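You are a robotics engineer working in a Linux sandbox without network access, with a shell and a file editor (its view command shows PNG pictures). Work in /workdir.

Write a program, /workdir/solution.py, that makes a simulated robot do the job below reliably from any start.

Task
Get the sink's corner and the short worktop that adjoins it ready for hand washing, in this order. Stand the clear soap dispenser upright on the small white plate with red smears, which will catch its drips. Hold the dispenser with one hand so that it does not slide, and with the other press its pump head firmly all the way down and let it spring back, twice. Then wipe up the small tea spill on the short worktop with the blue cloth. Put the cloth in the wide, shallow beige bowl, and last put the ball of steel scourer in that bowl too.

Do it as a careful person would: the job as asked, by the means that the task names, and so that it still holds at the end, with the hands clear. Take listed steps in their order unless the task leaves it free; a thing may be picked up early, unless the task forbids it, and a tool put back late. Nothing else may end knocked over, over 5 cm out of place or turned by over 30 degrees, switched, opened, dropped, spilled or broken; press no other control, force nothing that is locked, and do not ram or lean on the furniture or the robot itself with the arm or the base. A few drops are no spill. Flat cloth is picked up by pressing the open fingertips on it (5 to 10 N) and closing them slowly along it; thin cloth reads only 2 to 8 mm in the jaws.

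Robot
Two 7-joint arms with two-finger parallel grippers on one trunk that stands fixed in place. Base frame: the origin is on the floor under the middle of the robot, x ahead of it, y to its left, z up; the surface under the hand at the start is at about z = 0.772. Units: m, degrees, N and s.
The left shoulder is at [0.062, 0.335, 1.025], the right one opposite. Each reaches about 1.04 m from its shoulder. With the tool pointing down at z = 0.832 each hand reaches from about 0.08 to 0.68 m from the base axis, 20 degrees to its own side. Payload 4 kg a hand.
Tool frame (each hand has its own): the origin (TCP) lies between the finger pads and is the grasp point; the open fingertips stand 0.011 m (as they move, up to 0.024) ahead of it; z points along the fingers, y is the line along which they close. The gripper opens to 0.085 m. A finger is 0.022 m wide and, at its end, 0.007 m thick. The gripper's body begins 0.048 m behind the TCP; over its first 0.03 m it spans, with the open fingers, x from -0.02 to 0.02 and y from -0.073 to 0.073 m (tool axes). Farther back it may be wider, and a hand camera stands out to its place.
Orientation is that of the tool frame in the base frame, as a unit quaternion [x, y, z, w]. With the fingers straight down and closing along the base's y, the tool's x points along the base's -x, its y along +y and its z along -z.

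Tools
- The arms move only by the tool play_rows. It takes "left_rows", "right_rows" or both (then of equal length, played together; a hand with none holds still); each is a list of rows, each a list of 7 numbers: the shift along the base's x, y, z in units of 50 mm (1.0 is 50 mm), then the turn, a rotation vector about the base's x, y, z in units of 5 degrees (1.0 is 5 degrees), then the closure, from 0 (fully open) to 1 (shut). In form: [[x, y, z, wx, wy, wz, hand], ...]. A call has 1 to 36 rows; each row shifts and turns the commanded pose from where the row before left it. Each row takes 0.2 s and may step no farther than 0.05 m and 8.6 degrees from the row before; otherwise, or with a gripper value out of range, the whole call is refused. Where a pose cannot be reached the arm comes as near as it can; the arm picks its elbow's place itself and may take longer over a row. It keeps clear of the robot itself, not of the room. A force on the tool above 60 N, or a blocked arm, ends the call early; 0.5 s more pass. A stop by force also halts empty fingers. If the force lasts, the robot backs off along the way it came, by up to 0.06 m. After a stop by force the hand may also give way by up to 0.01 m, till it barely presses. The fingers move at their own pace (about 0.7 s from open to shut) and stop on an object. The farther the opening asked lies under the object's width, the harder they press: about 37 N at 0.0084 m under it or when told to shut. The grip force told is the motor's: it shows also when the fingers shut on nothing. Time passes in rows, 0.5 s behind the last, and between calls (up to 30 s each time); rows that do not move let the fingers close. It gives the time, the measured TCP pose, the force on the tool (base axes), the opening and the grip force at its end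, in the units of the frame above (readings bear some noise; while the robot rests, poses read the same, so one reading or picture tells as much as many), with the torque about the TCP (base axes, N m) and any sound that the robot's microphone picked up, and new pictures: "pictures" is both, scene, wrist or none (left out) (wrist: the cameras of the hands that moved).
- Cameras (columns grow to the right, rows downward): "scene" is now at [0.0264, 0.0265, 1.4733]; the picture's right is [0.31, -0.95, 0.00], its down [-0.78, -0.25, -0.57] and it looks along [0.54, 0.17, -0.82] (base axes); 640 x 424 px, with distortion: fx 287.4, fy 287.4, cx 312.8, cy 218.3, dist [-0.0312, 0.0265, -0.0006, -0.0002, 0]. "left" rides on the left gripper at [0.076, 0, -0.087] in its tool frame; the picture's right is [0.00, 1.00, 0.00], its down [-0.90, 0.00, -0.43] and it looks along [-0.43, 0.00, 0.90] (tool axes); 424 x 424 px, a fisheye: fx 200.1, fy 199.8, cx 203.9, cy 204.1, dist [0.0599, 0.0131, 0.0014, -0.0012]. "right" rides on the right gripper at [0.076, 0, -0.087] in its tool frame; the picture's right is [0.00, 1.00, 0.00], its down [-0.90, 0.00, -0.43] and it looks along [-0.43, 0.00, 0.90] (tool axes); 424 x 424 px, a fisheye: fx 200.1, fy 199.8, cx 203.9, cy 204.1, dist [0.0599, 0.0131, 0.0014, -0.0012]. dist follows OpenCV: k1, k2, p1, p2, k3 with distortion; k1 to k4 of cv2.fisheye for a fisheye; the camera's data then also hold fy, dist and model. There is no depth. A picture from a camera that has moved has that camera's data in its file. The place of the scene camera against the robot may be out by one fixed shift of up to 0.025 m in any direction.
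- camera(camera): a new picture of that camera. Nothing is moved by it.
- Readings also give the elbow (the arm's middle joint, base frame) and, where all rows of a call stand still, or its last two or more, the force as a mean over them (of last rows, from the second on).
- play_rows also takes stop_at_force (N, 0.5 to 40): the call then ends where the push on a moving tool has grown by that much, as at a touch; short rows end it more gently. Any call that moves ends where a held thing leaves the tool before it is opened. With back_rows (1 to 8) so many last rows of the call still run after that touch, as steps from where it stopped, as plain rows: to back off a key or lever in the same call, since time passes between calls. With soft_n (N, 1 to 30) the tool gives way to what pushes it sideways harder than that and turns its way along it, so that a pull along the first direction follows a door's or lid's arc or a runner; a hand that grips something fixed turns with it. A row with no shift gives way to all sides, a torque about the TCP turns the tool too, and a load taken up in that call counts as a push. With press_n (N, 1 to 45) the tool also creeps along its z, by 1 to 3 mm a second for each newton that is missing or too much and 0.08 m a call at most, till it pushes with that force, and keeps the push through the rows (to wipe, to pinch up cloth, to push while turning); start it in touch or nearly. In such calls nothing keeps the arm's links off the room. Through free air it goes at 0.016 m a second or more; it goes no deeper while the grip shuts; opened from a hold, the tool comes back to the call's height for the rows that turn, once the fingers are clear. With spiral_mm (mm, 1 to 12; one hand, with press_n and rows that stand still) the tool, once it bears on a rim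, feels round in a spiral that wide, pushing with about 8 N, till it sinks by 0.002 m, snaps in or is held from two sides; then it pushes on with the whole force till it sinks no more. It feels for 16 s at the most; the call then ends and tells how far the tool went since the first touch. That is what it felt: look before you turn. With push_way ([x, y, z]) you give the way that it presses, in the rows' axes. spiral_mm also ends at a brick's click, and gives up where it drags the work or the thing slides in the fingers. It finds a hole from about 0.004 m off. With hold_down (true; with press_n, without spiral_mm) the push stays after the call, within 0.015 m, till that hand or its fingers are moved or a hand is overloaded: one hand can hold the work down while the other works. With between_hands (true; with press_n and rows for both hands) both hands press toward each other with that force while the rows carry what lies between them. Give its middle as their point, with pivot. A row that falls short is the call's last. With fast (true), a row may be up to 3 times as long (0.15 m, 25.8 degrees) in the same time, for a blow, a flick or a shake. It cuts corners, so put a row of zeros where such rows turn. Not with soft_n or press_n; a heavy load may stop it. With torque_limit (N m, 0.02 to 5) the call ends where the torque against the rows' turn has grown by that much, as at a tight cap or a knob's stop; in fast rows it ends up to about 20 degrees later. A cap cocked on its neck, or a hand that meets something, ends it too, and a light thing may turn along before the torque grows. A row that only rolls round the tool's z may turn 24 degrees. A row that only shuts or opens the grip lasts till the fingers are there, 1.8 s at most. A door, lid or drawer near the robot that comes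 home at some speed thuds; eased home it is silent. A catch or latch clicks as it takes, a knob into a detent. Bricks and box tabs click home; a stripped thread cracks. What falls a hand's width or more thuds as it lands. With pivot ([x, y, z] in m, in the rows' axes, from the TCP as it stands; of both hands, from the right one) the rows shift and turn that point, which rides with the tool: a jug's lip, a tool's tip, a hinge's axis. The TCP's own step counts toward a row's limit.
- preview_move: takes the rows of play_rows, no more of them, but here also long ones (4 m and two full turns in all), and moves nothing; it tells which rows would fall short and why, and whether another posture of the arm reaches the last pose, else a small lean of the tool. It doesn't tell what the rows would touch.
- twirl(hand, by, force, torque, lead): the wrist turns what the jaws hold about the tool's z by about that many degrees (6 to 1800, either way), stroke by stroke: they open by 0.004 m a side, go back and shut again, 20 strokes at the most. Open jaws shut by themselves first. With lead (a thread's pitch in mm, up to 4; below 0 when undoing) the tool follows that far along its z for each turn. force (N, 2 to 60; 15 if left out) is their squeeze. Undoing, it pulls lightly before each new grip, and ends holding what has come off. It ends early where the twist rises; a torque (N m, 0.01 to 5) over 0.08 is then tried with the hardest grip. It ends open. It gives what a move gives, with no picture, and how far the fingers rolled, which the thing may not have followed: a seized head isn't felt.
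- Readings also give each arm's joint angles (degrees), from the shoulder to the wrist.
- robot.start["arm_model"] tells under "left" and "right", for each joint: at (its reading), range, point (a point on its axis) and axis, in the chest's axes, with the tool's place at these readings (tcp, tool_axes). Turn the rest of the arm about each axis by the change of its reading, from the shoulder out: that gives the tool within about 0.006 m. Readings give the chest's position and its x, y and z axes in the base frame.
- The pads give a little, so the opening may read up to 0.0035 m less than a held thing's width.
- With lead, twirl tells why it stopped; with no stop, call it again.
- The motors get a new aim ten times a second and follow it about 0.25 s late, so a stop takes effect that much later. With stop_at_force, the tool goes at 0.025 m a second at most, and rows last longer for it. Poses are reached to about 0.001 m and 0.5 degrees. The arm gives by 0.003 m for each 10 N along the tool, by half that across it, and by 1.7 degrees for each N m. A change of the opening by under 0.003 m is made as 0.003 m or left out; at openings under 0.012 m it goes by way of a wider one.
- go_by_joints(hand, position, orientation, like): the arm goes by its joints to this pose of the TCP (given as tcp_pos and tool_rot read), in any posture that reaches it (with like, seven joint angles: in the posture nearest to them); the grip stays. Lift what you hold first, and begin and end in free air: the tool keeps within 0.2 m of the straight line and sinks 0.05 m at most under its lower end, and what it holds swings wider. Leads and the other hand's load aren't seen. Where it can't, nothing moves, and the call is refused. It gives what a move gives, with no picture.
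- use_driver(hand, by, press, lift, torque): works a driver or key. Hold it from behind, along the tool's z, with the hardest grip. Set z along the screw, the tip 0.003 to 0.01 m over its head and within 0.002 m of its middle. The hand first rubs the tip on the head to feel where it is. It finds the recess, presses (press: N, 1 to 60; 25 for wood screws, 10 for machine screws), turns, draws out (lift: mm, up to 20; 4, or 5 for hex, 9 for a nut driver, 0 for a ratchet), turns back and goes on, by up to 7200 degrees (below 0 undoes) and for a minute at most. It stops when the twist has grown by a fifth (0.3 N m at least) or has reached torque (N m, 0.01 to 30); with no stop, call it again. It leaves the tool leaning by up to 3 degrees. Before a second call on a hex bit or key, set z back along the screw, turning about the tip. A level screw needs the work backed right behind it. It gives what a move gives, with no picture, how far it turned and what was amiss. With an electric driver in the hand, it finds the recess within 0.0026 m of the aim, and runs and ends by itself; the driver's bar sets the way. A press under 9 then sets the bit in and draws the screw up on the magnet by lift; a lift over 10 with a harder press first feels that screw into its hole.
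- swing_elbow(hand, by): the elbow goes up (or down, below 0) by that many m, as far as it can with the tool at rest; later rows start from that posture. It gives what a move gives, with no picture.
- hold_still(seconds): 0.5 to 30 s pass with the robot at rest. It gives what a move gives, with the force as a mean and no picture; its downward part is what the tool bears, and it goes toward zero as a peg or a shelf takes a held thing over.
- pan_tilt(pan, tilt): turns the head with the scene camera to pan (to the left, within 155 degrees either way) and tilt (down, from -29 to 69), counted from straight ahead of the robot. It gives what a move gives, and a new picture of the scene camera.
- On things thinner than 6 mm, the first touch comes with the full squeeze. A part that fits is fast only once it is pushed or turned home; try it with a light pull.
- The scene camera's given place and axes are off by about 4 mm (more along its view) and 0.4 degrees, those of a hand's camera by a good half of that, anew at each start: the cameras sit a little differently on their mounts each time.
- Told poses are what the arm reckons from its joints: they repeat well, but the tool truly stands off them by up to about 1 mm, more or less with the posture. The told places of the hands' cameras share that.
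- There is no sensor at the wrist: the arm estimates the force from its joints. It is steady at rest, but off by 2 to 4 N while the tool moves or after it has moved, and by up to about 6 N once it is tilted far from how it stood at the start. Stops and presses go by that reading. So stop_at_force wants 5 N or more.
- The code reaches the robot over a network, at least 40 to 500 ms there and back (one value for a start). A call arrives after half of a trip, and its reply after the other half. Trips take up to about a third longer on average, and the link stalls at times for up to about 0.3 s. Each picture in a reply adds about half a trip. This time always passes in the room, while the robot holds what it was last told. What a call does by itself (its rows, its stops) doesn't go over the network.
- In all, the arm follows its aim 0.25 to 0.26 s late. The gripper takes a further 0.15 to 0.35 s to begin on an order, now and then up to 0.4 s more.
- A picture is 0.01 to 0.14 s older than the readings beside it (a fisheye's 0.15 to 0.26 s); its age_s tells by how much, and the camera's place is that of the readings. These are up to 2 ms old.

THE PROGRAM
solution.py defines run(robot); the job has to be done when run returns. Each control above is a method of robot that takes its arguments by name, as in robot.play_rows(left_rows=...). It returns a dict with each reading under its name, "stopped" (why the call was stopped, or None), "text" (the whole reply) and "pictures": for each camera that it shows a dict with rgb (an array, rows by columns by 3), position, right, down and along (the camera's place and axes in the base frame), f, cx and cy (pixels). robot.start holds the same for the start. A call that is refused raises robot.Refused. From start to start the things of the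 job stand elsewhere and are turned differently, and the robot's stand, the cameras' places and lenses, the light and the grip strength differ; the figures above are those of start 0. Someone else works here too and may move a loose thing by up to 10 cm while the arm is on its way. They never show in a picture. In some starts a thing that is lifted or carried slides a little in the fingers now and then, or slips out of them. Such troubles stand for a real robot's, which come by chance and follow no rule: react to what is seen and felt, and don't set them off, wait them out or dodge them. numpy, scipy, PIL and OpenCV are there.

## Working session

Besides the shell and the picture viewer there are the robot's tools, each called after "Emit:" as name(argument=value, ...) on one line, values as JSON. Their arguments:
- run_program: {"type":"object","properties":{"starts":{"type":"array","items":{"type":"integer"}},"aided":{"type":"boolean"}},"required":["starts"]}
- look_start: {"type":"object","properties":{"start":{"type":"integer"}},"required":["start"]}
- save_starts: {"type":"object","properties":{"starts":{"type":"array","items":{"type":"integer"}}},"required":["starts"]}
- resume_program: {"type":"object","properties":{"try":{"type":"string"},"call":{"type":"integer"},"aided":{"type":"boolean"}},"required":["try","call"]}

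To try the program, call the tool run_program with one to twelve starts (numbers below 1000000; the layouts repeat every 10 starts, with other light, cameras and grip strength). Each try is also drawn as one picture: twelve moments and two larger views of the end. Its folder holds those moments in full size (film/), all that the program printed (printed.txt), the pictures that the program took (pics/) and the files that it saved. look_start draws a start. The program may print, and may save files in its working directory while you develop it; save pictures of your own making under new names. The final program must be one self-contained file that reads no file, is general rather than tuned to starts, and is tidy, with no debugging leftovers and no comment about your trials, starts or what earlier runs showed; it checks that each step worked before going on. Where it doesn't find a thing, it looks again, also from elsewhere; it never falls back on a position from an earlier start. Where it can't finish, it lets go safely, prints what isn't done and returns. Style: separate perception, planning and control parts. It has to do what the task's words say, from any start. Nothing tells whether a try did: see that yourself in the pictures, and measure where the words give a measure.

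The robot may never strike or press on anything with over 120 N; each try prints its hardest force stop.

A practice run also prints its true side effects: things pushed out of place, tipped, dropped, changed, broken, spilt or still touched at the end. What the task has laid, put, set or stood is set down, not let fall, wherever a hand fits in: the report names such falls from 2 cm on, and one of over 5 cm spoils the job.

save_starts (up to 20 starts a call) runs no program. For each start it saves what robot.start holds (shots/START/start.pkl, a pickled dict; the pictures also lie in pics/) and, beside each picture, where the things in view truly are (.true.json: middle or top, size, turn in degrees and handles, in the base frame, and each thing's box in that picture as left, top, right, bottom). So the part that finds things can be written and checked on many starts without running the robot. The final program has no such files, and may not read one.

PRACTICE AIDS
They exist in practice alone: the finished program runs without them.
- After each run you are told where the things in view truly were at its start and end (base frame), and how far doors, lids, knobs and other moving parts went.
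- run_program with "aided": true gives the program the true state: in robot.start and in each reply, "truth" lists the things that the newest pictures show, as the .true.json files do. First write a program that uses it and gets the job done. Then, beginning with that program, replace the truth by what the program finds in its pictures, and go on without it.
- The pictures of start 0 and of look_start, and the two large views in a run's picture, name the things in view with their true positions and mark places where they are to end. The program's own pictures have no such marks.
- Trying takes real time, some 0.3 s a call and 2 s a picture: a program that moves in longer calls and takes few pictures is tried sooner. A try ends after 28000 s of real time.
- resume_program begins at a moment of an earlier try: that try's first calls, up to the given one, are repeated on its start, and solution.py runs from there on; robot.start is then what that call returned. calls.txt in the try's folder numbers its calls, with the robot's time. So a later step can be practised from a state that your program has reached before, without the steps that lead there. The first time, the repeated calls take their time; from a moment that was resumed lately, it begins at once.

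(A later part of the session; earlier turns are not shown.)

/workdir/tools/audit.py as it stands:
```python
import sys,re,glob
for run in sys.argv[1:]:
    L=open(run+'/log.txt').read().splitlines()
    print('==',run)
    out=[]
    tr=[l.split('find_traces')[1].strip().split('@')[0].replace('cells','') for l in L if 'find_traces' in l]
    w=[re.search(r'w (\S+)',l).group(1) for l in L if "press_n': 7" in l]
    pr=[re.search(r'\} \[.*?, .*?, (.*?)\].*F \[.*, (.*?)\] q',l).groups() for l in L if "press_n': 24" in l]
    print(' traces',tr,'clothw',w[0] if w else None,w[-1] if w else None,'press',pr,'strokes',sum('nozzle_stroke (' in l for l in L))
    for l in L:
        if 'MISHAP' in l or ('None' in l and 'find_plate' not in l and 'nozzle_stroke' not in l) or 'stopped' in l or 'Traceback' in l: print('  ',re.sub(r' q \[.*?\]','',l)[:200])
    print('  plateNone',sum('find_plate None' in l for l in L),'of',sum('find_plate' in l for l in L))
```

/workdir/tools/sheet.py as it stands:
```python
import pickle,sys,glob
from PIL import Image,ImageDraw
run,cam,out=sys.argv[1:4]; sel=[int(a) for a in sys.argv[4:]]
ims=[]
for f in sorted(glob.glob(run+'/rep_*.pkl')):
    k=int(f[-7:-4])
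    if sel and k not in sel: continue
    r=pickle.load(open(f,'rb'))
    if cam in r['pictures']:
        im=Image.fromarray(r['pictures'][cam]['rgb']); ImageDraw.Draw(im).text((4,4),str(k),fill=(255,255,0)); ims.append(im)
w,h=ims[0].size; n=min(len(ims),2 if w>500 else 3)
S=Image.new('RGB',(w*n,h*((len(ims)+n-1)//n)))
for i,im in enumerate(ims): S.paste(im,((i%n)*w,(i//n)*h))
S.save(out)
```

Emit:
run_program(starts=[130,231,332,433,534,635,736,837,938,1039])

```text
start 130: the program ran to its end; ended at 213 s after 146 calls; force stops 0; side effects: none; picture: runs/012_start130/film.png
truly, at the start (base frame, m): clear soap dispenser middle [0.627, -0.197, 0.972], turned 77.0 degrees; side plate middle [0.447, -0.08, 0.91], turned -90.0 degrees; soap pump middle [0.634, -0.195, 1.056], slid to -0.0 (shut 0.0, open 0.009); blue scouring cloth middle [0.594, 0.129, 0.912], its own corners [[0.539, 0.162, 0.901], [0.561, 0.072, 0.901], [0.639, 0.106, 0.931], [0.639, 0.192, 0.901]], 94% lying open; pasta bowl middle [0.37, 0.408, 0.922], turned -170.0 degrees; steel scourer middle [0.697, 0.202, 0.912], turned -26.0 degrees; cold tap middle [0.705, -0.764, 1.154], turned to 0.0 degrees (shut 0.0, open 90.0)
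truly, at the end (base frame, m): clear soap dispenser middle [0.44, -0.075, 0.978], turned 142.0 degrees; side plate middle [0.448, -0.08, 0.91], turned -90.0 degrees; soap pump middle [0.442, -0.067, 1.062], slid to -0.0 (shut 0.0, open 0.009); blue scouring cloth middle [0.372, 0.417, 0.916], its own corners [[0.317, 0.404, 0.907], [0.354, 0.36, 0.907], [0.416, 0.409, 0.932], [0.388, 0.488, 0.945]], 87% lying open; pasta bowl middle [0.37, 0.408, 0.922], turned -170.0 degrees; steel scourer middle [0.372, 0.416, 0.929], turned 5.0 degrees; food waste caddy lid middle [0.429, 0.67, 1.065], turned to -0.0 degrees (shut 0.0, open 108.0); food waste caddy middle [0.43, 0.67, 0.979], turned -90.0 degrees; food waste caddy handle middle [0.505, 0.669, 1.025], turned to -94.0 degrees (shut -94.0, open 94.0); creased paper towel middle [0.729, -0.287, 0.932], its own corners [[0.725, -0.225, 0.9], [0.762, -0.316, 0.9], [0.781, -0.339, 0.961], [0.711, -0.247, 0.973]], 29% lying open; yellow sponge middle [0.782, -0.388, 0.911]; spent kitchen roll core middle [0.72, 0.58, 1.024], turned -90.0 degrees; knob middle [0.72, 0.58, 1.175], turned -90.0 degrees; coffee pot middle [0.74, 0.39, 1.0], turned -120.0 degrees; kitchen roll stand middle [0.72, 0.58, 1.037], turned -90.0 degrees
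truly, parts that move: soap pump slides from 0 (shut) to 9 (open) mm: -0 at the start, -0 to 9 on the way, -0 at the end; cold tap turns from 0 (shut) to 90 (open) degrees: 0 at the start, 0 to 0 on the way, 0 at the end; right pan cupboard door turns from 0 (shut) to 108 (open) degrees: 0 at the start, 0 to 0 on the way, 0 at the end; food waste caddy lid turns from 0 (shut) to 108 (open) degrees: -0 at the start, -0 to -0 on the way, -0 at the end; food waste caddy handle turns from -94 (shut) to 94 (open) degrees: -94 at the start, -94 to -94 on the way, -94 at the end; left pan cupboard door turns from 0 (shut) to 108 (open) degrees: 0 at the start, 0 to 0 on the way, 0 at the end
The job is done.
t 212.8 pics 42 calls 146

start 231: the program ran to its end; ended at 85 s after 81 calls; force stops 0; side effects: none; picture: runs/012_start231/film.png
truly, at the start (base frame, m): clear soap dispenser middle [0.511, -0.206, 0.972], turned 128.0 degrees; side plate middle [0.447, -0.03, 0.91], turned -90.0 degrees; soap pump middle [0.514, -0.199, 1.056], slid to -0.0 (shut 0.0, open 0.009); blue scouring cloth middle [0.594, 0.179, 0.912], its own corners [[0.539, 0.212, 0.901], [0.561, 0.122, 0.901], [0.639, 0.156, 0.931], [0.639, 0.242, 0.901]], 94% lying open; pasta bowl middle [0.336, 0.471, 0.922], turned 180.0 degrees; steel scourer middle [0.735, 0.08, 0.912], turned -45.0 degrees
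truly, at the end (base frame, m): clear soap dispenser middle [0.511, -0.206, 0.972], turned 128.0 degrees; side plate middle [0.447, -0.03, 0.91], turned -90.0 degrees; soap pump middle [0.514, -0.199, 1.056], slid to -0.0 (shut 0.0, open 0.009); blue scouring cloth middle [0.594, 0.179, 0.912], its own corners [[0.539, 0.212, 0.901], [0.561, 0.122, 0.901], [0.639, 0.156, 0.931], [0.639, 0.242, 0.901]], 94% lying open; pasta bowl middle [0.336, 0.471, 0.922], turned 180.0 degrees; steel scourer middle [0.735, 0.08, 0.912], turned -45.0 degrees; creased paper towel middle [0.729, -0.237, 0.932], its own corners [[0.725, -0.175, 0.9], [0.762, -0.266, 0.9], [0.781, -0.289, 0.961], [0.711, -0.197, 0.973]], 29% lying open; yellow sponge middle [0.782, -0.338, 0.911]
truly, parts that move: soap pump slides from 0 (shut) to 9 (open) mm: -0 at the start, -0 to -0 on the way, -0 at the end; hot tap turns from 0 (shut) to 90 (open) degrees: 0 at the start, 0 to 0 on the way, 0 at the end; swivel spout turns from 0 (shut) to 80 (open) degrees: 0 at the start, 0 to 0 on the way, 0 at the end; cold tap turns from 0 (shut) to 90 (open) degrees: 0 at the start, 0 to 0 on the way, 0 at the end; food waste caddy lid turns from 0 (shut) to 108 (open) degrees: -0 at the start, -0 to -0 on the way, -0 at the end; food waste caddy handle turns from -94 (shut) to 94 (open) degrees: -94 at the start, -94 to -94 on the way, -94 at the end
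Could not stand the dispenser on the plate: the plate is not to be seen.
Could not stand the dispenser on the plate: the plate is not to be seen.
Could not stand the dispenser on the plate: the plate is not to be seen.
Could not stand the dispenser on the plate: the plate is not to be seen.
Could not stand the dispenser on the plate: the plate is not to be seen.
Could not stand the dispenser on the plate: the plate is not to be seen.
Not done: stand the dispenser on the plate; press the pump twice; wipe up the spill; put the cloth in the bowl; put the scourer in the bowl.
t 85.2 pics 30 calls 81

start 332: the program ran to its end; ended at 226 s after 137 calls; force stops 0; side effects: none; picture: runs/012_start332/film.png
truly, at the start (base frame, m): clear soap dispenser middle [0.658, -0.276, 0.972], turned 113.0 degrees; side plate middle [0.447, -0.08, 0.91], turned -90.0 degrees; soap pump middle [0.663, -0.27, 1.056], slid to -0.0 (shut 0.0, open 0.009); blue scouring cloth middle [0.594, 0.129, 0.912], its own corners [[0.539, 0.162, 0.901], [0.561, 0.072, 0.901], [0.639, 0.106, 0.931], [0.639, 0.192, 0.901]], 94% lying open; pasta bowl middle [0.374, 0.413, 0.922], turned -46.0 degrees; steel scourer middle [0.775, 0.059, 0.912], turned -130.0 degrees; hot tap middle [0.705, -0.623, 1.15], turned to 0.0 degrees (shut 0.0, open 90.0)
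truly, at the end (base frame, m): clear soap dispenser middle [0.446, -0.073, 0.978], turned 156.0 degrees; side plate middle [0.448, -0.08, 0.91], turned -90.0 degrees; soap pump middle [0.445, -0.065, 1.062], slid to -0.0 (shut 0.0, open 0.009); blue scouring cloth middle [0.374, 0.424, 0.916], its own corners [[0.314, 0.429, 0.923], [0.352, 0.365, 0.906], [0.42, 0.411, 0.931], [0.403, 0.491, 0.946]], 90% lying open; pasta bowl middle [0.374, 0.413, 0.922], turned -46.0 degrees; steel scourer middle [0.375, 0.413, 0.925], turned -94.0 degrees; food waste caddy lid middle [0.429, 0.67, 1.065], turned to -0.0 degrees (shut 0.0, open 108.0); food waste caddy middle [0.43, 0.67, 0.979], turned -90.0 degrees; food waste caddy handle middle [0.505, 0.669, 1.025], turned to -94.0 degrees (shut -94.0, open 94.0); creased paper towel middle [0.729, -0.287, 0.932], its own corners [[0.725, -0.225, 0.9], [0.762, -0.316, 0.9], [0.781, -0.339, 0.961], [0.711, -0.247, 0.973]], 29% lying open; spent kitchen roll core middle [0.72, 0.58, 1.024], turned -90.0 degrees; knob middle [0.72, 0.58, 1.175], turned -90.0 degrees; yellow sponge middle [0.782, -0.388, 0.911]; coffee pot middle [0.74, 0.39, 1.0], turned -120.0 degrees; kitchen roll stand middle [0.72, 0.58, 1.037], turned -90.0 degrees
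truly, parts that move: soap pump slides from 0 (shut) to 9 (open) mm: -0 at the start, -0 to 9 on the way, -0 at the end; hot tap turns from 0 (shut) to 90 (open) degrees: 0 at the start, 0 to 0 on the way, 0 at the end; right pan cupboard door turns from 0 (shut) to 108 (open) degrees: 0 at the start, 0 to 0 on the way, 0 at the end; food waste caddy lid turns from 0 (shut) to 108 (open) degrees: -0 at the start, -0 to -0 on the way, -0 at the end; food waste caddy handle turns from -94 (shut) to 94 (open) degrees: -94 at the start, -94 to -94 on the way, -94 at the end; left pan cupboard door turns from 0 (shut) to 108 (open) degrees: 0 at the start, 0 to 0 on the way, 0 at the end
The job is done.
t 225.1 pics 40 calls 137

start 433: the program ran to its end; ended at 172 s after 148 calls; force stops 0; side effects: none; picture: runs/012_start433/film.png
truly, at the start (base frame, m): clear soap dispenser middle [0.529, -0.293, 0.972], turned -172.0 degrees; side plate middle [0.397, -0.08, 0.91], turned -90.0 degrees; soap pump middle [0.525, -0.287, 1.056], slid to -0.0 (shut 0.0, open 0.009); blue scouring cloth middle [0.544, 0.129, 0.912], its own corners [[0.489, 0.162, 0.901], [0.511, 0.072, 0.901], [0.589, 0.106, 0.931], [0.589, 0.192, 0.901]], 94% lying open; pasta bowl middle [0.409, 0.386, 0.922], turned 111.0 degrees; steel scourer middle [0.731, 0.018, 0.912], turned -82.0 degrees
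truly, at the end (base frame, m): clear soap dispenser middle [0.393, -0.08, 0.978], turned -178.0 degrees; side plate middle [0.398, -0.08, 0.91], turned -90.0 degrees; soap pump middle [0.39, -0.074, 1.062], slid to -0.0 (shut 0.0, open 0.009); blue scouring cloth middle [0.408, 0.391, 0.916], its own corners [[0.346, 0.39, 0.923], [0.388, 0.343, 0.907], [0.456, 0.383, 0.928], [0.429, 0.46, 0.94]], 87% lying open; pasta bowl middle [0.409, 0.386, 0.922], turned 111.0 degrees; steel scourer middle [0.409, 0.393, 0.928], turned -34.0 degrees; food waste caddy lid middle [0.379, 0.67, 1.065], turned to -0.0 degrees (shut 0.0, open 108.0); food waste caddy handle middle [0.455, 0.669, 1.025], turned to -94.0 degrees (shut -94.0, open 94.0); food waste caddy middle [0.38, 0.67, 0.979], turned -90.0 degrees; coffee pot middle [0.69, 0.39, 1.0], turned -120.0 degrees; creased paper towel middle [0.679, -0.287, 0.932], its own corners [[0.675, -0.225, 0.9], [0.712, -0.316, 0.9], [0.731, -0.339, 0.961], [0.661, -0.247, 0.973]], 29% lying open; spent kitchen roll core middle [0.67, 0.58, 1.024], turned -90.0 degrees; knob middle [0.67, 0.58, 1.175], turned -90.0 degrees; yellow sponge middle [0.732, -0.388, 0.911]; kitchen roll stand middle [0.67, 0.58, 1.037], turned -90.0 degrees
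truly, parts that move: soap pump slides from 0 (shut) to 9 (open) mm: -0 at the start, -0 to 9 on the way, -0 at the end; hot tap turns from 0 (shut) to 90 (open) degrees: 0 at the start, 0 to 0 on the way, 0 at the end; cold tap turns from 0 (shut) to 90 (open) degrees: 0 at the start, 0 to 0 on the way, 0 at the end; right pan cupboard door turns from 0 (shut) to 108 (open) degrees: 0 at the start, 0 to 0 on the way, 0 at the end; food waste caddy handle turns from -94 (shut) to 94 (open) degrees: -94 at the start, -94 to -94 on the way, -94 at the end; food waste caddy lid turns from 0 (shut) to 108 (open) degrees: -0 at the start, -0 to -0 on the way, -0 at the end
The job is done.
t 172.1 pics 42 calls 148

start 534: the program ran to its end; ended at 221 s after 172 calls; force stops 0; side effects: none; picture: runs/012_start534/film.png
truly, at the start (base frame, m): clear soap dispenser middle [0.538, -0.257, 0.972], turned -12.0 degrees; side plate middle [0.447, -0.08, 0.91], turned -90.0 degrees; soap pump middle [0.54, -0.265, 1.056], slid to -0.0 (shut 0.0, open 0.009); blue scouring cloth middle [0.594, 0.129, 0.912], its own corners [[0.539, 0.162, 0.901], [0.561, 0.072, 0.901], [0.639, 0.106, 0.931], [0.639, 0.192, 0.901]], 94% lying open; pasta bowl middle [0.381, 0.406, 0.922], turned -33.0 degrees; steel scourer middle [0.752, 0.07, 0.912], turned 139.0 degrees
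truly, at the end (base frame, m): clear soap dispenser middle [0.441, -0.076, 0.978], turned 147.0 degrees; side plate middle [0.448, -0.08, 0.91], turned -90.0 degrees; soap pump middle [0.442, -0.068, 1.062], slid to -0.0 (shut 0.0, open 0.009); blue scouring cloth middle [0.378, 0.416, 0.92], its own corners [[0.337, 0.398, 0.907], [0.373, 0.355, 0.907], [0.427, 0.414, 0.927], [0.417, 0.458, 0.922]], 72% lying open; pasta bowl middle [0.381, 0.406, 0.922], turned -33.0 degrees; steel scourer middle [0.383, 0.391, 0.927], turned -168.0 degrees; food waste caddy lid middle [0.429, 0.67, 1.065], turned to -0.0 degrees (shut 0.0, open 108.0); food waste caddy middle [0.43, 0.67, 0.979], turned -90.0 degrees; food waste caddy handle middle [0.505, 0.669, 1.025], turned to -94.0 degrees (shut -94.0, open 94.0); hot tap middle [0.705, -0.623, 1.15], turned to 0.0 degrees (shut 0.0, open 90.0); creased paper towel middle [0.729, -0.287, 0.932], its own corners [[0.725, -0.225, 0.9], [0.762, -0.316, 0.9], [0.781, -0.339, 0.961], [0.711, -0.247, 0.973]], 29% lying open; spent kitchen roll core middle [0.72, 0.58, 1.024], turned -90.0 degrees; coffee pot middle [0.74, 0.39, 1.0], turned -120.0 degrees; knob middle [0.72, 0.58, 1.175], turned -90.0 degrees; yellow sponge middle [0.782, -0.388, 0.911]; kitchen roll stand middle [0.72, 0.58, 1.037], turned -90.0 degrees
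truly, parts that move: soap pump slides from 0 (shut) to 9 (open) mm: -0 at the start, -0 to 9 on the way, -0 at the end; hot tap turns from 0 (shut) to 90 (open) degrees: 0 at the start, 0 to 0 on the way, 0 at the end; cold tap turns from 0 (shut) to 90 (open) degrees: 0 at the start, 0 to 0 on the way, 0 at the end; right pan cupboard door turns from 0 (shut) to 108 (open) degrees: 0 at the start, 0 to 0 on the way, 0 at the end; food waste caddy lid turns from 0 (shut) to 108 (open) degrees: -0 at the start, -0 to -0 on the way, -0 at the end; food waste caddy handle turns from -94 (shut) to 94 (open) degrees: -94 at the start, -94 to -94 on the way, -94 at the end; left pan cupboard door turns from 0 (shut) to 108 (open) degrees: 0 at the start, 0 to 0 on the way, 0 at the end
The job is done.
t 220.8 pics 46 calls 172

start 635: the program ran to its end; ended at 198 s after 146 calls; force stops 0; side effects: none; picture: runs/012_start635/film.png
truly, at the start (base frame, m): clear soap dispenser middle [0.639, -0.245, 0.972], turned 150.0 degrees; side plate middle [0.447, -0.13, 0.91], turned -90.0 degrees; soap pump middle [0.64, -0.237, 1.056], slid to -0.0 (shut 0.0, open 0.009); blue scouring cloth middle [0.594, 0.079, 0.912], its own corners [[0.539, 0.112, 0.901], [0.561, 0.022, 0.901], [0.639, 0.056, 0.931], [0.639, 0.142, 0.901]], 94% lying open; pasta bowl middle [0.353, 0.32, 0.922], turned 176.0 degrees; steel scourer middle [0.685, -0.041, 0.912], turned -109.0 degrees
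truly, at the end (base frame, m): clear soap dispenser middle [0.445, -0.128, 0.978], turned 169.0 degrees; side plate middle [0.447, -0.13, 0.91], turned -90.0 degrees; soap pump middle [0.443, -0.12, 1.062], slid to -0.0 (shut 0.0, open 0.009); blue scouring cloth middle [0.361, 0.324, 0.916], its own corners [[0.31, 0.347, 0.907], [0.317, 0.282, 0.907], [0.393, 0.292, 0.932], [0.397, 0.344, 0.909]], 80% lying open; pasta bowl middle [0.353, 0.32, 0.922], turned 176.0 degrees; steel scourer middle [0.361, 0.325, 0.927], turned -78.0 degrees; food waste caddy lid middle [0.429, 0.62, 1.065], turned to -0.0 degrees (shut 0.0, open 108.0); food waste caddy middle [0.43, 0.62, 0.979], turned -90.0 degrees; food waste caddy handle middle [0.505, 0.619, 1.025], turned to -94.0 degrees (shut -94.0, open 94.0); creased paper towel middle [0.729, -0.337, 0.932], its own corners [[0.725, -0.275, 0.9], [0.762, -0.366, 0.9], [0.781, -0.389, 0.961], [0.711, -0.297, 0.973]], 29% lying open; yellow sponge middle [0.782, -0.438, 0.911]; coffee pot middle [0.74, 0.34, 1.0], turned -120.0 degrees; spent kitchen roll core middle [0.72, 0.53, 1.024], turned -90.0 degrees; knob middle [0.72, 0.53, 1.175], turned -90.0 degrees
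truly, parts that move: soap pump slides from 0 (shut) to 9 (open) mm: -0 at the start, -0 to 9 on the way, -0 at the end; right pan cupboard door turns from 0 (shut) to 108 (open) degrees: 0 at the start, 0 to 0 on the way, 0 at the end; food waste caddy lid turns from 0 (shut) to 108 (open) degrees: -0 at the start, -0 to -0 on the way, -0 at the end; food waste caddy handle turns from -94 (shut) to 94 (open) degrees: -94 at the start, -94 to -94 on the way, -94 at the end; left pan cupboard door turns from 0 (shut) to 108 (open) degrees: 0 at the start, 0 to 0 on the way, 0 at the end
The job is done.
t 198.0 pics 42 calls 146

start 736: the program ran to its end; ended at 272 s after 198 calls; force stops 0; side effects: none; picture: runs/012_start736/film.png
truly, at the start (base frame, m): clear soap dispenser middle [0.428, -0.216, 0.972], turned -81.0 degrees; side plate middle [0.447, -0.03, 0.91], turned -90.0 degrees; soap pump middle [0.422, -0.221, 1.056], slid to -0.0 (shut 0.0, open 0.009); blue scouring cloth middle [0.594, 0.179, 0.912], its own corners [[0.539, 0.212, 0.901], [0.561, 0.122, 0.901], [0.639, 0.156, 0.931], [0.639, 0.242, 0.901]], 94% lying open; pasta bowl middle [0.351, 0.397, 0.922], turned -14.0 degrees; steel scourer middle [0.705, 0.065, 0.912], turned 34.0 degrees
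truly, at the end (base frame, m): clear soap dispenser middle [0.442, -0.029, 0.978], turned 170.0 degrees; side plate middle [0.448, -0.03, 0.91], turned -90.0 degrees; soap pump middle [0.44, -0.022, 1.062], slid to -0.0 (shut 0.0, open 0.009); blue scouring cloth middle [0.356, 0.402, 0.915], its own corners [[0.296, 0.42, 0.919], [0.332, 0.341, 0.918], [0.402, 0.382, 0.928], [0.394, 0.464, 0.943]], 95% lying open; pasta bowl middle [0.351, 0.397, 0.922], turned -14.0 degrees; steel scourer middle [0.347, 0.39, 0.923], turned 83.0 degrees; food waste caddy lid middle [0.429, 0.72, 1.065], turned to -0.0 degrees (shut 0.0, open 108.0); food waste caddy middle [0.43, 0.72, 0.979], turned -90.0 degrees; food waste caddy handle middle [0.505, 0.719, 1.025], turned to -94.0 degrees (shut -94.0, open 94.0); creased paper towel middle [0.729, -0.237, 0.932], its own corners [[0.725, -0.175, 0.9], [0.762, -0.266, 0.9], [0.781, -0.289, 0.961], [0.711, -0.197, 0.973]], 29% lying open; yellow sponge middle [0.782, -0.338, 0.911]; coffee pot middle [0.74, 0.44, 1.0], turned -120.0 degrees; spent kitchen roll core middle [0.72, 0.63, 1.024], turned -90.0 degrees; knob middle [0.72, 0.63, 1.175], turned -90.0 degrees
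truly, parts that move: soap pump slides from 0 (shut) to 9 (open) mm: -0 at the start, -0 to 9 on the way, -0 at the end; hot tap turns from 0 (shut) to 90 (open) degrees: 0 at the start, 0 to 0 on the way, 0 at the end; swivel spout turns from 0 (shut) to 80 (open) degrees: 0 at the start, 0 to 0 on the way, 0 at the end; cold tap turns from 0 (shut) to 90 (open) degrees: 0 at the start, 0 to 0 on the way, 0 at the end; right pan cupboard door turns from 0 (shut) to 108 (open) degrees: 0 at the start, 0 to 0 on the way, 0 at the end; food waste caddy lid turns from 0 (shut) to 108 (open) degrees: -0 at the start, -0 to -0 on the way, -0 at the end; food waste caddy handle turns from -94 (shut) to 94 (open) degrees: -94 at the start, -94 to -94 on the way, -94 at the end
Could not stand the dispenser on the plate: the dispenser has slid down in the fingers.
The job is done.
t 271.4 pics 56 calls 198

start 837: the program ran to its end; ended at 205 s after 162 calls; force stops 0; side effects: none; picture: runs/012_start837/film.png
truly, at the start (base frame, m): clear soap dispenser middle [0.524, -0.19, 0.972], turned -105.0 degrees; side plate middle [0.447, -0.03, 0.91], turned -90.0 degrees; soap pump middle [0.516, -0.192, 1.056], slid to -0.0 (shut 0.0, open 0.009); blue scouring cloth middle [0.594, 0.179, 0.912], its own corners [[0.539, 0.212, 0.901], [0.561, 0.122, 0.901], [0.639, 0.156, 0.931], [0.639, 0.242, 0.901]], 94% lying open; pasta bowl middle [0.376, 0.433, 0.922], turned -127.0 degrees; steel scourer middle [0.741, 0.174, 0.912], turned 169.0 degrees
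truly, at the end (base frame, m): clear soap dispenser middle [0.45, -0.032, 0.978], turned -179.0 degrees; side plate middle [0.448, -0.03, 0.91], turned -90.0 degrees; soap pump middle [0.447, -0.025, 1.062], slid to -0.0 (shut 0.0, open 0.009); blue scouring cloth middle [0.373, 0.438, 0.917], its own corners [[0.312, 0.434, 0.924], [0.355, 0.39, 0.907], [0.427, 0.434, 0.92], [0.389, 0.508, 0.939]], 88% lying open; pasta bowl middle [0.376, 0.433, 0.922], turned -127.0 degrees; steel scourer middle [0.388, 0.427, 0.928], turned -134.0 degrees; food waste caddy lid middle [0.429, 0.72, 1.065], turned to -0.0 degrees (shut 0.0, open 108.0); food waste caddy middle [0.43, 0.72, 0.979], turned -90.0 degrees; food waste caddy handle middle [0.505, 0.719, 1.025], turned to -94.0 degrees (shut -94.0, open 94.0); creased paper towel middle [0.729, -0.237, 0.932], its own corners [[0.725, -0.175, 0.9], [0.762, -0.266, 0.9], [0.781, -0.289, 0.961], [0.711, -0.197, 0.973]], 29% lying open; coffee pot middle [0.74, 0.44, 1.0], turned -120.0 degrees; spent kitchen roll core middle [0.72, 0.63, 1.024], turned -90.0 degrees; knob middle [0.72, 0.63, 1.175], turned -90.0 degrees; yellow sponge middle [0.782, -0.338, 0.911]; kitchen roll stand middle [0.72, 0.63, 1.037], turned -90.0 degrees
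truly, parts that move: soap pump slides from 0 (shut) to 9 (open) mm: -0 at the start, -0 to 9 on the way, -0 at the end; hot tap turns from 0 (shut) to 90 (open) degrees: 0 at the start, 0 to 0 on the way, 0 at the end; swivel spout turns from 0 (shut) to 80 (open) degrees: 0 at the start, 0 to 0 on the way, 0 at the end; cold tap turns from 0 (shut) to 90 (open) degrees: 0 at the start, 0 to 0 on the way, 0 at the end; right pan cupboard door turns from 0 (shut) to 108 (open) degrees: 0 at the start, 0 to 0 on the way, 0 at the end; food waste caddy lid turns from 0 (shut) to 108 (open) degrees: -0 at the start, -0 to -0 on the way, -0 at the end; food waste caddy handle turns from -94 (shut) to 94 (open) degrees: -94 at the start, -94 to -94 on the way, -94 at the end; left pan cupboard door turns from 0 (shut) to 108 (open) degrees: 0 at the start, 0 to 0 on the way, 0 at the end
The job is done.
t 204.3 pics 45 calls 162

start 938: the program ran to its end; ended at 200 s after 171 calls; force stops 0; side effects: none; picture: runs/012_start938/film.png
truly, at the start (base frame, m): clear soap dispenser middle [0.498, -0.193, 0.972], turned -25.0 degrees; side plate middle [0.447, -0.03, 0.91], turned -90.0 degrees; soap pump middle [0.498, -0.201, 1.056], slid to -0.0 (shut 0.0, open 0.009); blue scouring cloth middle [0.594, 0.179, 0.912], its own corners [[0.539, 0.212, 0.901], [0.561, 0.122, 0.901], [0.639, 0.156, 0.931], [0.639, 0.242, 0.901]], 94% lying open; pasta bowl middle [0.371, 0.422, 0.922], turned -175.0 degrees; steel scourer middle [0.774, 0.016, 0.912], turned 96.0 degrees
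truly, at the end (base frame, m): clear soap dispenser middle [0.444, -0.033, 0.978], turned 123.0 degrees; side plate middle [0.448, -0.03, 0.91], turned -90.0 degrees; soap pump middle [0.448, -0.026, 1.062], slid to -0.0 (shut 0.0, open 0.009); blue scouring cloth middle [0.369, 0.435, 0.917], its own corners [[0.309, 0.448, 0.928], [0.344, 0.376, 0.906], [0.418, 0.42, 0.927], [0.403, 0.501, 0.946]], 93% lying open; pasta bowl middle [0.371, 0.422, 0.922], turned -175.0 degrees; steel scourer middle [0.366, 0.414, 0.922], turned 143.0 degrees; food waste caddy lid middle [0.429, 0.72, 1.065], turned to -0.0 degrees (shut 0.0, open 108.0); food waste caddy middle [0.43, 0.72, 0.979], turned -90.0 degrees; food waste caddy handle middle [0.505, 0.719, 1.025], turned to -94.0 degrees (shut -94.0, open 94.0); creased paper towel middle [0.729, -0.237, 0.932], its own corners [[0.725, -0.175, 0.9], [0.762, -0.266, 0.9], [0.781, -0.289, 0.961], [0.711, -0.197, 0.973]], 29% lying open; coffee pot middle [0.74, 0.44, 1.0], turned -120.0 degrees; yellow sponge middle [0.782, -0.338, 0.911]; spent kitchen roll core middle [0.72, 0.63, 1.024], turned -90.0 degrees; knob middle [0.72, 0.63, 1.175], turned -90.0 degrees; kitchen roll stand middle [0.72, 0.63, 1.037], turned -90.0 degrees
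truly, parts that move: soap pump slides from 0 (shut) to 9 (open) mm: -0 at the start, -0 to 9 on the way, -0 at the end; hot tap turns from 0 (shut) to 90 (open) degrees: 0 at the start, 0 to 0 on the way, 0 at the end; swivel spout turns from 0 (shut) to 80 (open) degrees: 0 at the start, 0 to 0 on the way, 0 at the end; cold tap turns from 0 (shut) to 90 (open) degrees: 0 at the start, 0 to 0 on the way, 0 at the end; right pan cupboard door turns from 0 (shut) to 108 (open) degrees: 0 at the start, 0 to 0 on the way, 0 at the end; food waste caddy lid turns from 0 (shut) to 108 (open) degrees: -0 at the start, -0 to -0 on the way, -0 at the end; food waste caddy handle turns from -94 (shut) to 94 (open) degrees: -94 at the start, -94 to -94 on the way, -94 at the end; left pan cupboard door turns from 0 (shut) to 108 (open) degrees: 0 at the start, 0 to 0 on the way, 0 at the end
The job is done.
t 199.5 pics 46 calls 171

start 1039: the program ran to its end; ended at 195 s after 169 calls; force stops 0; side effects: none; picture: runs/012_start1039/film.png
truly, at the start (base frame, m): clear soap dispenser middle [0.586, -0.261, 0.972], turned -162.0 degrees; side plate middle [0.447, -0.08, 0.91], turned -90.0 degrees; soap pump middle [0.581, -0.256, 1.056], slid to -0.0 (shut 0.0, open 0.009); blue scouring cloth middle [0.594, 0.129, 0.912], its own corners [[0.539, 0.162, 0.901], [0.561, 0.072, 0.901], [0.639, 0.106, 0.931], [0.639, 0.192, 0.901]], 94% lying open; pasta bowl middle [0.398, 0.391, 0.922], turned -5.0 degrees; steel scourer middle [0.773, 0.112, 0.912], turned 121.0 degrees
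truly, at the end (base frame, m): clear soap dispenser middle [0.456, -0.075, 0.978], turned -179.0 degrees; side plate middle [0.447, -0.08, 0.91], turned -90.0 degrees; soap pump middle [0.453, -0.068, 1.062], slid to -0.0 (shut 0.0, open 0.009); blue scouring cloth middle [0.393, 0.405, 0.916], its own corners [[0.334, 0.416, 0.931], [0.374, 0.344, 0.911], [0.439, 0.391, 0.93], [0.428, 0.47, 0.945]], 90% lying open; pasta bowl middle [0.398, 0.391, 0.922], turned -5.0 degrees; steel scourer middle [0.394, 0.381, 0.922], turned 163.0 degrees; food waste caddy lid middle [0.429, 0.67, 1.065], turned to -0.0 degrees (shut 0.0, open 108.0); food waste caddy middle [0.43, 0.67, 0.979], turned -90.0 degrees; food waste caddy handle middle [0.505, 0.669, 1.025], turned to -94.0 degrees (shut -94.0, open 94.0); creased paper towel middle [0.729, -0.287, 0.932], its own corners [[0.725, -0.225, 0.9], [0.762, -0.316, 0.9], [0.781, -0.339, 0.961], [0.711, -0.247, 0.973]], 29% lying open; coffee pot middle [0.74, 0.39, 1.0], turned -120.0 degrees; spent kitchen roll core middle [0.72, 0.58, 1.024], turned -90.0 degrees; knob middle [0.72, 0.58, 1.175], turned -90.0 degrees; yellow sponge middle [0.782, -0.388, 0.911]; kitchen roll stand middle [0.72, 0.58, 1.037], turned -90.0 degrees
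truly, parts that move: soap pump slides from 0 (shut) to 9 (open) mm: -0 at the start, -0 to 9 on the way, -0 at the end; hot tap turns from 0 (shut) to 90 (open) degrees: 0 at the start, 0 to 0 on the way, 0 at the end; swivel spout turns from 0 (shut) to 80 (open) degrees: 0 at the start, 0 to 0 on the way, 0 at the end; cold tap turns from 0 (shut) to 90 (open) degrees: 0 at the start, 0 to 0 on the way, 0 at the end; right pan cupboard door turns from 0 (shut) to 108 (open) degrees: 0 at the start, 0 to 0 on the way, 0 at the end; food waste caddy lid turns from 0 (shut) to 108 (open) degrees: -0 at the start, -0 to -0 on the way, -0 at the end; food waste caddy handle turns from -94 (shut) to 94 (open) degrees: -94 at the start, -94 to -94 on the way, -94 at the end; left pan cupboard door turns from 0 (shut) to 108 (open) degrees: 0 at the start, 0 to 0 on the way, 0 at the end
Could not stand the dispenser on the plate: the dispenser is not between the fingers.
The job is done.
t 195.1 pics 50 calls 169
```

```bash
cd /workdir && python tools/audit.py runs/012_* | cut -c1-170 | uniq | grep -v "MISHAP stand_dispenser the plate"; python tools/sheet.py runs/012_start231 left view/a.png 1 2 3; sed 's/ q \[.*\]//' runs/012_start1039/log.txt | grep -B22 -A6 "MISHAP stand" | cut -c1-150
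```

```text
== runs/012_start1039
 traces ['675', '0', '0'] clothw 0.0063 0.0019 press [('1.0828', '23.9'), ('1.0829', '24.0')] strokes 1
     29.8 c34   find_bottle_in_hand None
     29.8 c34 !! MISHAP carry_bottle_to_plate the dispenser is not between the fingers
     29.8 c34 !! MISHAP stand_dispenser the dispenser is not between the fingers
     36.2 c37    R 32 {'stop_at_force': 8} [0.4501, -0.0758, 1.0018] w 0.064 F [-1.3, 1.9, 1.5] stopped in row 15 (right hand): the force on the tool changed by as much a
  plateNone 0 of 10
== runs/012_start130
 traces ['703', '0', '0'] clothw 0.0044 0.002 press [('1.0833', '22.8'), ('1.083', '23.8')] strokes 1
    208.9 c143    L 5 {'stop_at_force': 8} [0.3704, 0.4125, 0.9403] w 0.0532 F [1.7, -0.2, 1.0] stopped in row 5 (left hand): the force on the tool changed by as much as 
  plateNone 3 of 9
== runs/012_start231
 traces [] clothw None None press [] strokes 0
  plateNone 30 of 30
== runs/012_start332
 traces ['678', '0', '0'] clothw 0.0024 0.0019 press [('1.0832', '23.7'), ('1.0831', '23.8')] strokes 0
    220.5 c134    L 6 {'stop_at_force': 8} [0.3717, 0.4158, 0.9417] w 0.0532 F [-1.6, 1.4, 3.4] stopped in row 6 (left hand): the force on the tool changed by as much as 
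  plateNone 3 of 9
== runs/012_start433
 traces ['676', '0', '0'] clothw 0.0064 0.0061 press [('1.0826', '24.4'), ('1.0827', '23.9')] strokes 1
  plateNone 2 of 9
== runs/012_start534
 traces ['699', '0', '0'] clothw 0.0068 0.002 press [('1.0837', '24.0'), ('1.0837', '24.3')] strokes 3
  plateNone 3 of 9
== runs/012_start635
 traces ['680', '0', '0'] clothw 0.0023 0.0023 press [('1.0828', '24.3'), ('1.0828', '24.8')] strokes 1
    194.1 c143    L 6 {'stop_at_force': 8} [0.3568, 0.3236, 0.941] w 0.0584 F [1.2, 0.6, 3.0] stopped in row 6 (left hand): the force on the tool changed by as much as wa
  plateNone 0 of 9
== runs/012_start736
 traces ['585', '0', '0'] clothw 0.002 0.002 press [('1.0828', '23.4'), ('1.0825', '23.3')] strokes 3
     29.6 c22 !! MISHAP carry_bottle_to_plate the dispenser has slid down in the fingers
     29.6 c22 !! MISHAP stand_dispenser the dispenser has slid down in the fingers
    267.3 c195    L 6 {'stop_at_force': 8} [0.35, 0.3962, 0.941] w 0.0528 F [0.1, -2.1, 0.4] stopped in row 6 (left hand): the force on the tool changed by as much as was
  plateNone 3 of 11
== runs/012_start837
 traces ['565', '0', '0'] clothw 0.0072 0.0072 press [('1.0828', '23.2'), ('1.0827', '24.1')] strokes 2
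  plateNone 3 of 9
== runs/012_start938
 traces ['695', '0', '0'] clothw 0.0076 0.0076 press [('1.0834', '24.1'), ('1.0835', '23.7')] strokes 3
  plateNone 3 of 9
  21.3 c21    R 2  [0.5366, -0.196, 0.994] w 0.0633 F [-3.0, 1.5, 0.3] 
  21.3 c22   pic 10 right 
  21.3 c22   find_bottle_in_hand [ 0.5361 -0.2003  0.9267]
  22.4 c23    R 2  [0.5367, -0.1953, 1.0005] w 0.0633 F [-2.9, 1.3, -1.5] 
  22.4 c24   pic 11 right 
  22.4 c24   find_bottle_in_hand [ 0.5362 -0.1991  0.9328]
  23.9 c25    R 4  [0.5159, -0.1678, 1.0] w 0.0633 F [-3.0, 0.7, 0.1] 
  23.9 c26   pic 12 right 
  23.9 c26   find_bottle_in_hand [ 0.5157 -0.1727  0.9329]
  25.5 c27    R 4  [0.4956, -0.1386, 1.0005] w 0.0633 F [-3.5, 1.2, -0.4] 
  25.5 c28   pic 13 right 
  25.5 c28   find_bottle_in_hand [ 0.4961 -0.142   0.933 ]
  27.0 c29    R 4  [0.4751, -0.1095, 0.9995] w 0.0633 F [-1.6, 1.2, 1.6] 
  27.0 c30   pic 14 right 
  27.0 c30   find_bottle_in_hand [ 0.4754 -0.1134  0.9322]
  28.5 c31    R 4  [0.4498, -0.0766, 1.0017] w 0.064 F [-2.0, 0.2, 1.1] 
  28.5 c32   pic 15 right 
  28.5 c32   find_bottle_in_hand [ 0.4484 -0.079   0.9094]
  29.8 c33    R 3  [0.4488, -0.0762, 1.0245] w 0.064 F [-3.0, 1.4, 0.1] 
  29.8 c34   pic 16 right 
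  29.8 c34   find_bottle_in_hand None
  29.8 c34 !! MISHAP carry_bottle_to_plate the dispenser is not between the fingers
  29.8 c34 !! MISHAP stand_dispenser the dispenser is not between the fingers
  29.8 c34 == let_go
  31.3 c35    L 4  [0.4399, 0.1407, 1.1384] w 0.0851 F [2.0, -1.5, -0.2] 
  32.7 c36    L 3  [0.4396, 0.1394, 1.1798] w 0.0851 F [2.1, -1.1, -0.5] 
  36.2 c37    R 32 {'stop_at_force': 8} [0.4501, -0.0758, 1.0018] w 0.064 F [-1.3, 1.9, 1.5] stopped in row 15 (right hand): the force on the tool cha
  37.5 c38    R 1  [0.4501, -0.0758, 1.0018] w 0.0847 F [-1.5, 1.8, 1.2] 
  39.5 c39    R 7  [0.4527, -0.184, 1.0206] w 0.0847 F [-1.2, 1.7, -0.3] 
```

View /workdir/view/a.png

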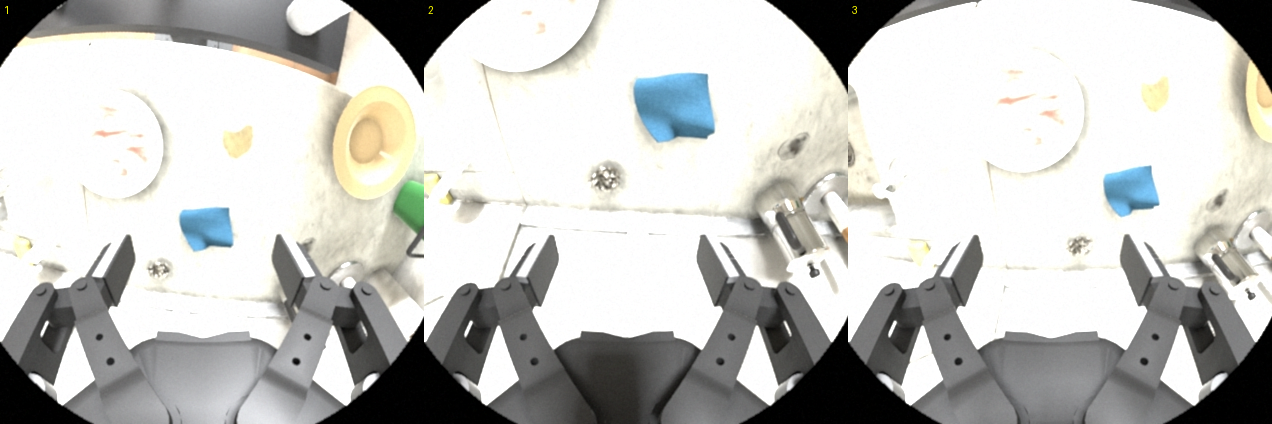

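```bash
cd /workdir && python - <<'E'
from PIL import Image
S=Image.new('RGB',(640+848,424))
for x,c in ((0,'scene'),(640,'left'),(1064,'right')): S.paste(Image.open(f'runs/012_start231/pics/000_{c}.png'),(x,0))
S.save('view/a.png')
E
cat runs/012_start231/pics/000_left.json; ls shots | head -40
```

```text
{"position": [0.227, 0.2229, 1.3084], "right": [0.0017, 1.0, 0.0032], "down": [0.9033, -0.0029, 0.4291], "along": [0.4291, 0.0021, -0.9033], "f": 200.1, "cx": 203.9, "cy": 204.1, "fy": 199.8, "dist": [0.0599, 0.0131, 0.0014, -0.0012], "model": "fisheye", "age_s": 0.169}0
1
10
11
12
13
14
15
16
17
18
19
2
3
4
5
6
7
8
9
```

View /workdir/view/a.png

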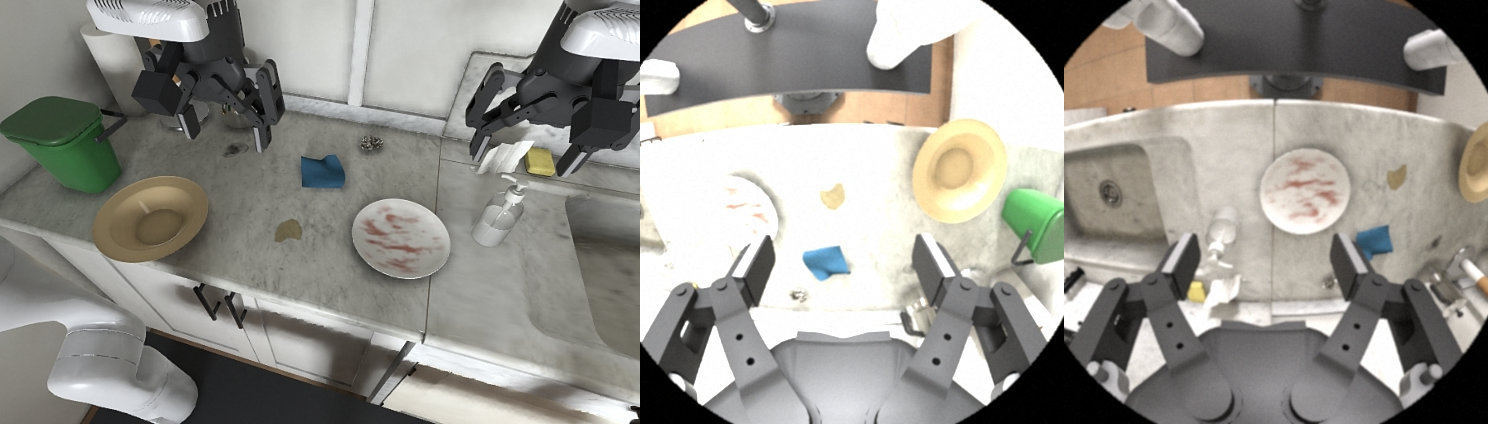

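Emit:
save_starts(starts=[2000,2001,2002,2003,2004,2005,2006,2007,2008,2009,2010,2011,2012,2013,2014,2015,2016,2017,2018,2019])

```text
shots/2000: start.pkl, pics/000_scene.true.json, pics/000_right.true.json, pics/000_left.true.json
shots/2001: start.pkl, pics/000_scene.true.json, pics/000_right.true.json, pics/000_left.true.json
shots/2002: start.pkl, pics/000_scene.true.json, pics/000_right.true.json, pics/000_left.true.json
shots/2003: start.pkl, pics/000_scene.true.json, pics/000_right.true.json, pics/000_left.true.json
shots/2004: start.pkl, pics/000_scene.true.json, pics/000_right.true.json, pics/000_left.true.json
shots/2005: start.pkl, pics/000_scene.true.json, pics/000_right.true.json, pics/000_left.true.json
shots/2006: start.pkl, pics/000_scene.true.json, pics/000_right.true.json, pics/000_left.true.json
shots/2007: start.pkl, pics/000_scene.true.json, pics/000_right.true.json, pics/000_left.true.json
shots/2008: start.pkl, pics/000_scene.true.json, pics/000_right.true.json, pics/000_left.true.json
shots/2009: start.pkl, pics/000_scene.true.json, pics/000_right.true.json, pics/000_left.true.json
shots/2010: start.pkl, pics/000_scene.true.json, pics/000_right.true.json, pics/000_left.true.json
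shots/2011: start.pkl, pics/000_scene.true.json, pics/000_right.true.json, pics/000_left.true.json
shots/2012: start.pkl, pics/000_scene.true.json, pics/000_right.true.json, pics/000_left.true.json
shots/2013: start.pkl, pics/000_scene.true.json, pics/000_right.true.json, pics/000_left.true.json
shots/2014: start.pkl, pics/000_scene.true.json, pics/000_right.true.json, pics/000_left.true.json
shots/2015: start.pkl, pics/000_scene.true.json, pics/000_right.true.json, pics/000_left.true.json
shots/2016: start.pkl, pics/000_scene.true.json, pics/000_right.true.json, pics/000_left.true.json
shots/2017: start.pkl, pics/000_scene.true.json, pics/000_right.true.json, pics/000_left.true.json
shots/2018: start.pkl, pics/000_scene.true.json, pics/000_right.true.json, pics/000_left.true.json
shots/2019: start.pkl, pics/000_scene.true.json, pics/000_right.true.json, pics/000_left.true.json
```

Emit:
save_starts(starts=[2020,2021,2022,2023,2024,2025,2026,2027,2028,2029,2030,2031,2032,2033,2034,2035,2036,2037,2038,2039])

```text
shots/2020: start.pkl, pics/000_scene.true.json, pics/000_right.true.json, pics/000_left.true.json
shots/2021: start.pkl, pics/000_scene.true.json, pics/000_right.true.json, pics/000_left.true.json
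shots/2022: start.pkl, pics/000_scene.true.json, pics/000_right.true.json, pics/000_left.true.json
shots/2023: start.pkl, pics/000_scene.true.json, pics/000_right.true.json, pics/000_left.true.json
shots/2024: start.pkl, pics/000_scene.true.json, pics/000_right.true.json, pics/000_left.true.json
shots/2025: start.pkl, pics/000_scene.true.json, pics/000_right.true.json, pics/000_left.true.json
shots/2026: start.pkl, pics/000_scene.true.json, pics/000_right.true.json, pics/000_left.true.json
shots/2027: start.pkl, pics/000_scene.true.json, pics/000_right.true.json, pics/000_left.true.json
shots/2028: start.pkl, pics/000_scene.true.json, pics/000_right.true.json, pics/000_left.true.json
shots/2029: start.pkl, pics/000_scene.true.json, pics/000_right.true.json, pics/000_left.true.json
shots/2030: start.pkl, pics/000_scene.true.json, pics/000_right.true.json, pics/000_left.true.json
shots/2031: start.pkl, pics/000_scene.true.json, pics/000_right.true.json, pics/000_left.true.json
shots/2032: start.pkl, pics/000_scene.true.json, pics/000_right.true.json, pics/000_left.true.json
shots/2033: start.pkl, pics/000_scene.true.json, pics/000_right.true.json, pics/000_left.true.json
shots/2034: start.pkl, pics/000_scene.true.json, pics/000_right.true.json, pics/000_left.true.json
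shots/2035: start.pkl, pics/000_scene.true.json, pics/000_right.true.json, pics/000_left.true.json
shots/2036: start.pkl, pics/000_scene.true.json, pics/000_right.true.json, pics/000_left.true.json
shots/2037: start.pkl, pics/000_scene.true.json, pics/000_right.true.json, pics/000_left.true.json
shots/2038: start.pkl, pics/000_scene.true.json, pics/000_right.true.json, pics/000_left.true.json
shots/2039: start.pkl, pics/000_scene.true.json, pics/000_right.true.json, pics/000_left.true.json
```

Emit:
save_starts(starts=[2040,2041,2042,2043,2044,2045,2046,2047,2048,2049,2050,2051,2052,2053,2054,2055,2056,2057,2058,2059])

```text
shots/2040: start.pkl, pics/000_scene.true.json, pics/000_right.true.json, pics/000_left.true.json
shots/2041: start.pkl, pics/000_scene.true.json, pics/000_right.true.json, pics/000_left.true.json
shots/2042: start.pkl, pics/000_scene.true.json, pics/000_right.true.json, pics/000_left.true.json
shots/2043: start.pkl, pics/000_scene.true.json, pics/000_right.true.json, pics/000_left.true.json
shots/2044: start.pkl, pics/000_scene.true.json, pics/000_right.true.json, pics/000_left.true.json
shots/2045: start.pkl, pics/000_scene.true.json, pics/000_right.true.json, pics/000_left.true.json
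shots/2046: start.pkl, pics/000_scene.true.json, pics/000_right.true.json, pics/000_left.true.json
shots/2047: start.pkl, pics/000_scene.true.json, pics/000_right.true.json, pics/000_left.true.json
shots/2048: start.pkl, pics/000_scene.true.json, pics/000_right.true.json, pics/000_left.true.json
shots/2049: start.pkl, pics/000_scene.true.json, pics/000_right.true.json, pics/000_left.true.json
shots/2050: start.pkl, pics/000_scene.true.json, pics/000_right.true.json, pics/000_left.true.json
shots/2051: start.pkl, pics/000_scene.true.json, pics/000_right.true.json, pics/000_left.true.json
shots/2052: start.pkl, pics/000_scene.true.json, pics/000_right.true.json, pics/000_left.true.json
shots/2053: start.pkl, pics/000_scene.true.json, pics/000_right.true.json, pics/000_left.true.json
shots/2054: start.pkl, pics/000_scene.true.json, pics/000_right.true.json, pics/000_left.true.json
shots/2055: start.pkl, pics/000_scene.true.json, pics/000_right.true.json, pics/000_left.true.json
shots/2056: start.pkl, pics/000_scene.true.json, pics/000_right.true.json, pics/000_left.true.json
shots/2057: start.pkl, pics/000_scene.true.json, pics/000_right.true.json, pics/000_left.true.json
shots/2058: start.pkl, pics/000_scene.true.json, pics/000_right.true.json, pics/000_left.true.json
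shots/2059: start.pkl, pics/000_scene.true.json, pics/000_right.true.json, pics/000_left.true.json
```

Emit:
save_starts(starts=[2060,2061,2062,2063,2064,2065,2066,2067,2068,2069,2070,2071,2072,2073,2074,2075,2076,2077,2078,2079])

```text
shots/2060: start.pkl, pics/000_scene.true.json, pics/000_right.true.json, pics/000_left.true.json
shots/2061: start.pkl, pics/000_scene.true.json, pics/000_right.true.json, pics/000_left.true.json
shots/2062: start.pkl, pics/000_scene.true.json, pics/000_right.true.json, pics/000_left.true.json
shots/2063: start.pkl, pics/000_scene.true.json, pics/000_right.true.json, pics/000_left.true.json
shots/2064: start.pkl, pics/000_scene.true.json, pics/000_right.true.json, pics/000_left.true.json
shots/2065: start.pkl, pics/000_scene.true.json, pics/000_right.true.json, pics/000_left.true.json
shots/2066: start.pkl, pics/000_scene.true.json, pics/000_right.true.json, pics/000_left.true.json
shots/2067: start.pkl, pics/000_scene.true.json, pics/000_right.true.json, pics/000_left.true.json
shots/2068: start.pkl, pics/000_scene.true.json, pics/000_right.true.json, pics/000_left.true.json
shots/2069: start.pkl, pics/000_scene.true.json, pics/000_right.true.json, pics/000_left.true.json
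shots/2070: start.pkl, pics/000_scene.true.json, pics/000_right.true.json, pics/000_left.true.json
shots/2071: start.pkl, pics/000_scene.true.json, pics/000_right.true.json, pics/000_left.true.json
shots/2072: start.pkl, pics/000_scene.true.json, pics/000_right.true.json, pics/000_left.true.json
shots/2073: start.pkl, pics/000_scene.true.json, pics/000_right.true.json, pics/000_left.true.json
shots/2074: start.pkl, pics/000_scene.true.json, pics/000_right.true.json, pics/000_left.true.json
shots/2075: start.pkl, pics/000_scene.true.json, pics/000_right.true.json, pics/000_left.true.json
shots/2076: start.pkl, pics/000_scene.true.json, pics/000_right.true.json, pics/000_left.true.json
shots/2077: start.pkl, pics/000_scene.true.json, pics/000_right.true.json, pics/000_left.true.json
shots/2078: start.pkl, pics/000_scene.true.json, pics/000_right.true.json, pics/000_left.true.json
shots/2079: start.pkl, pics/000_scene.true.json, pics/000_right.true.json, pics/000_left.true.json
```

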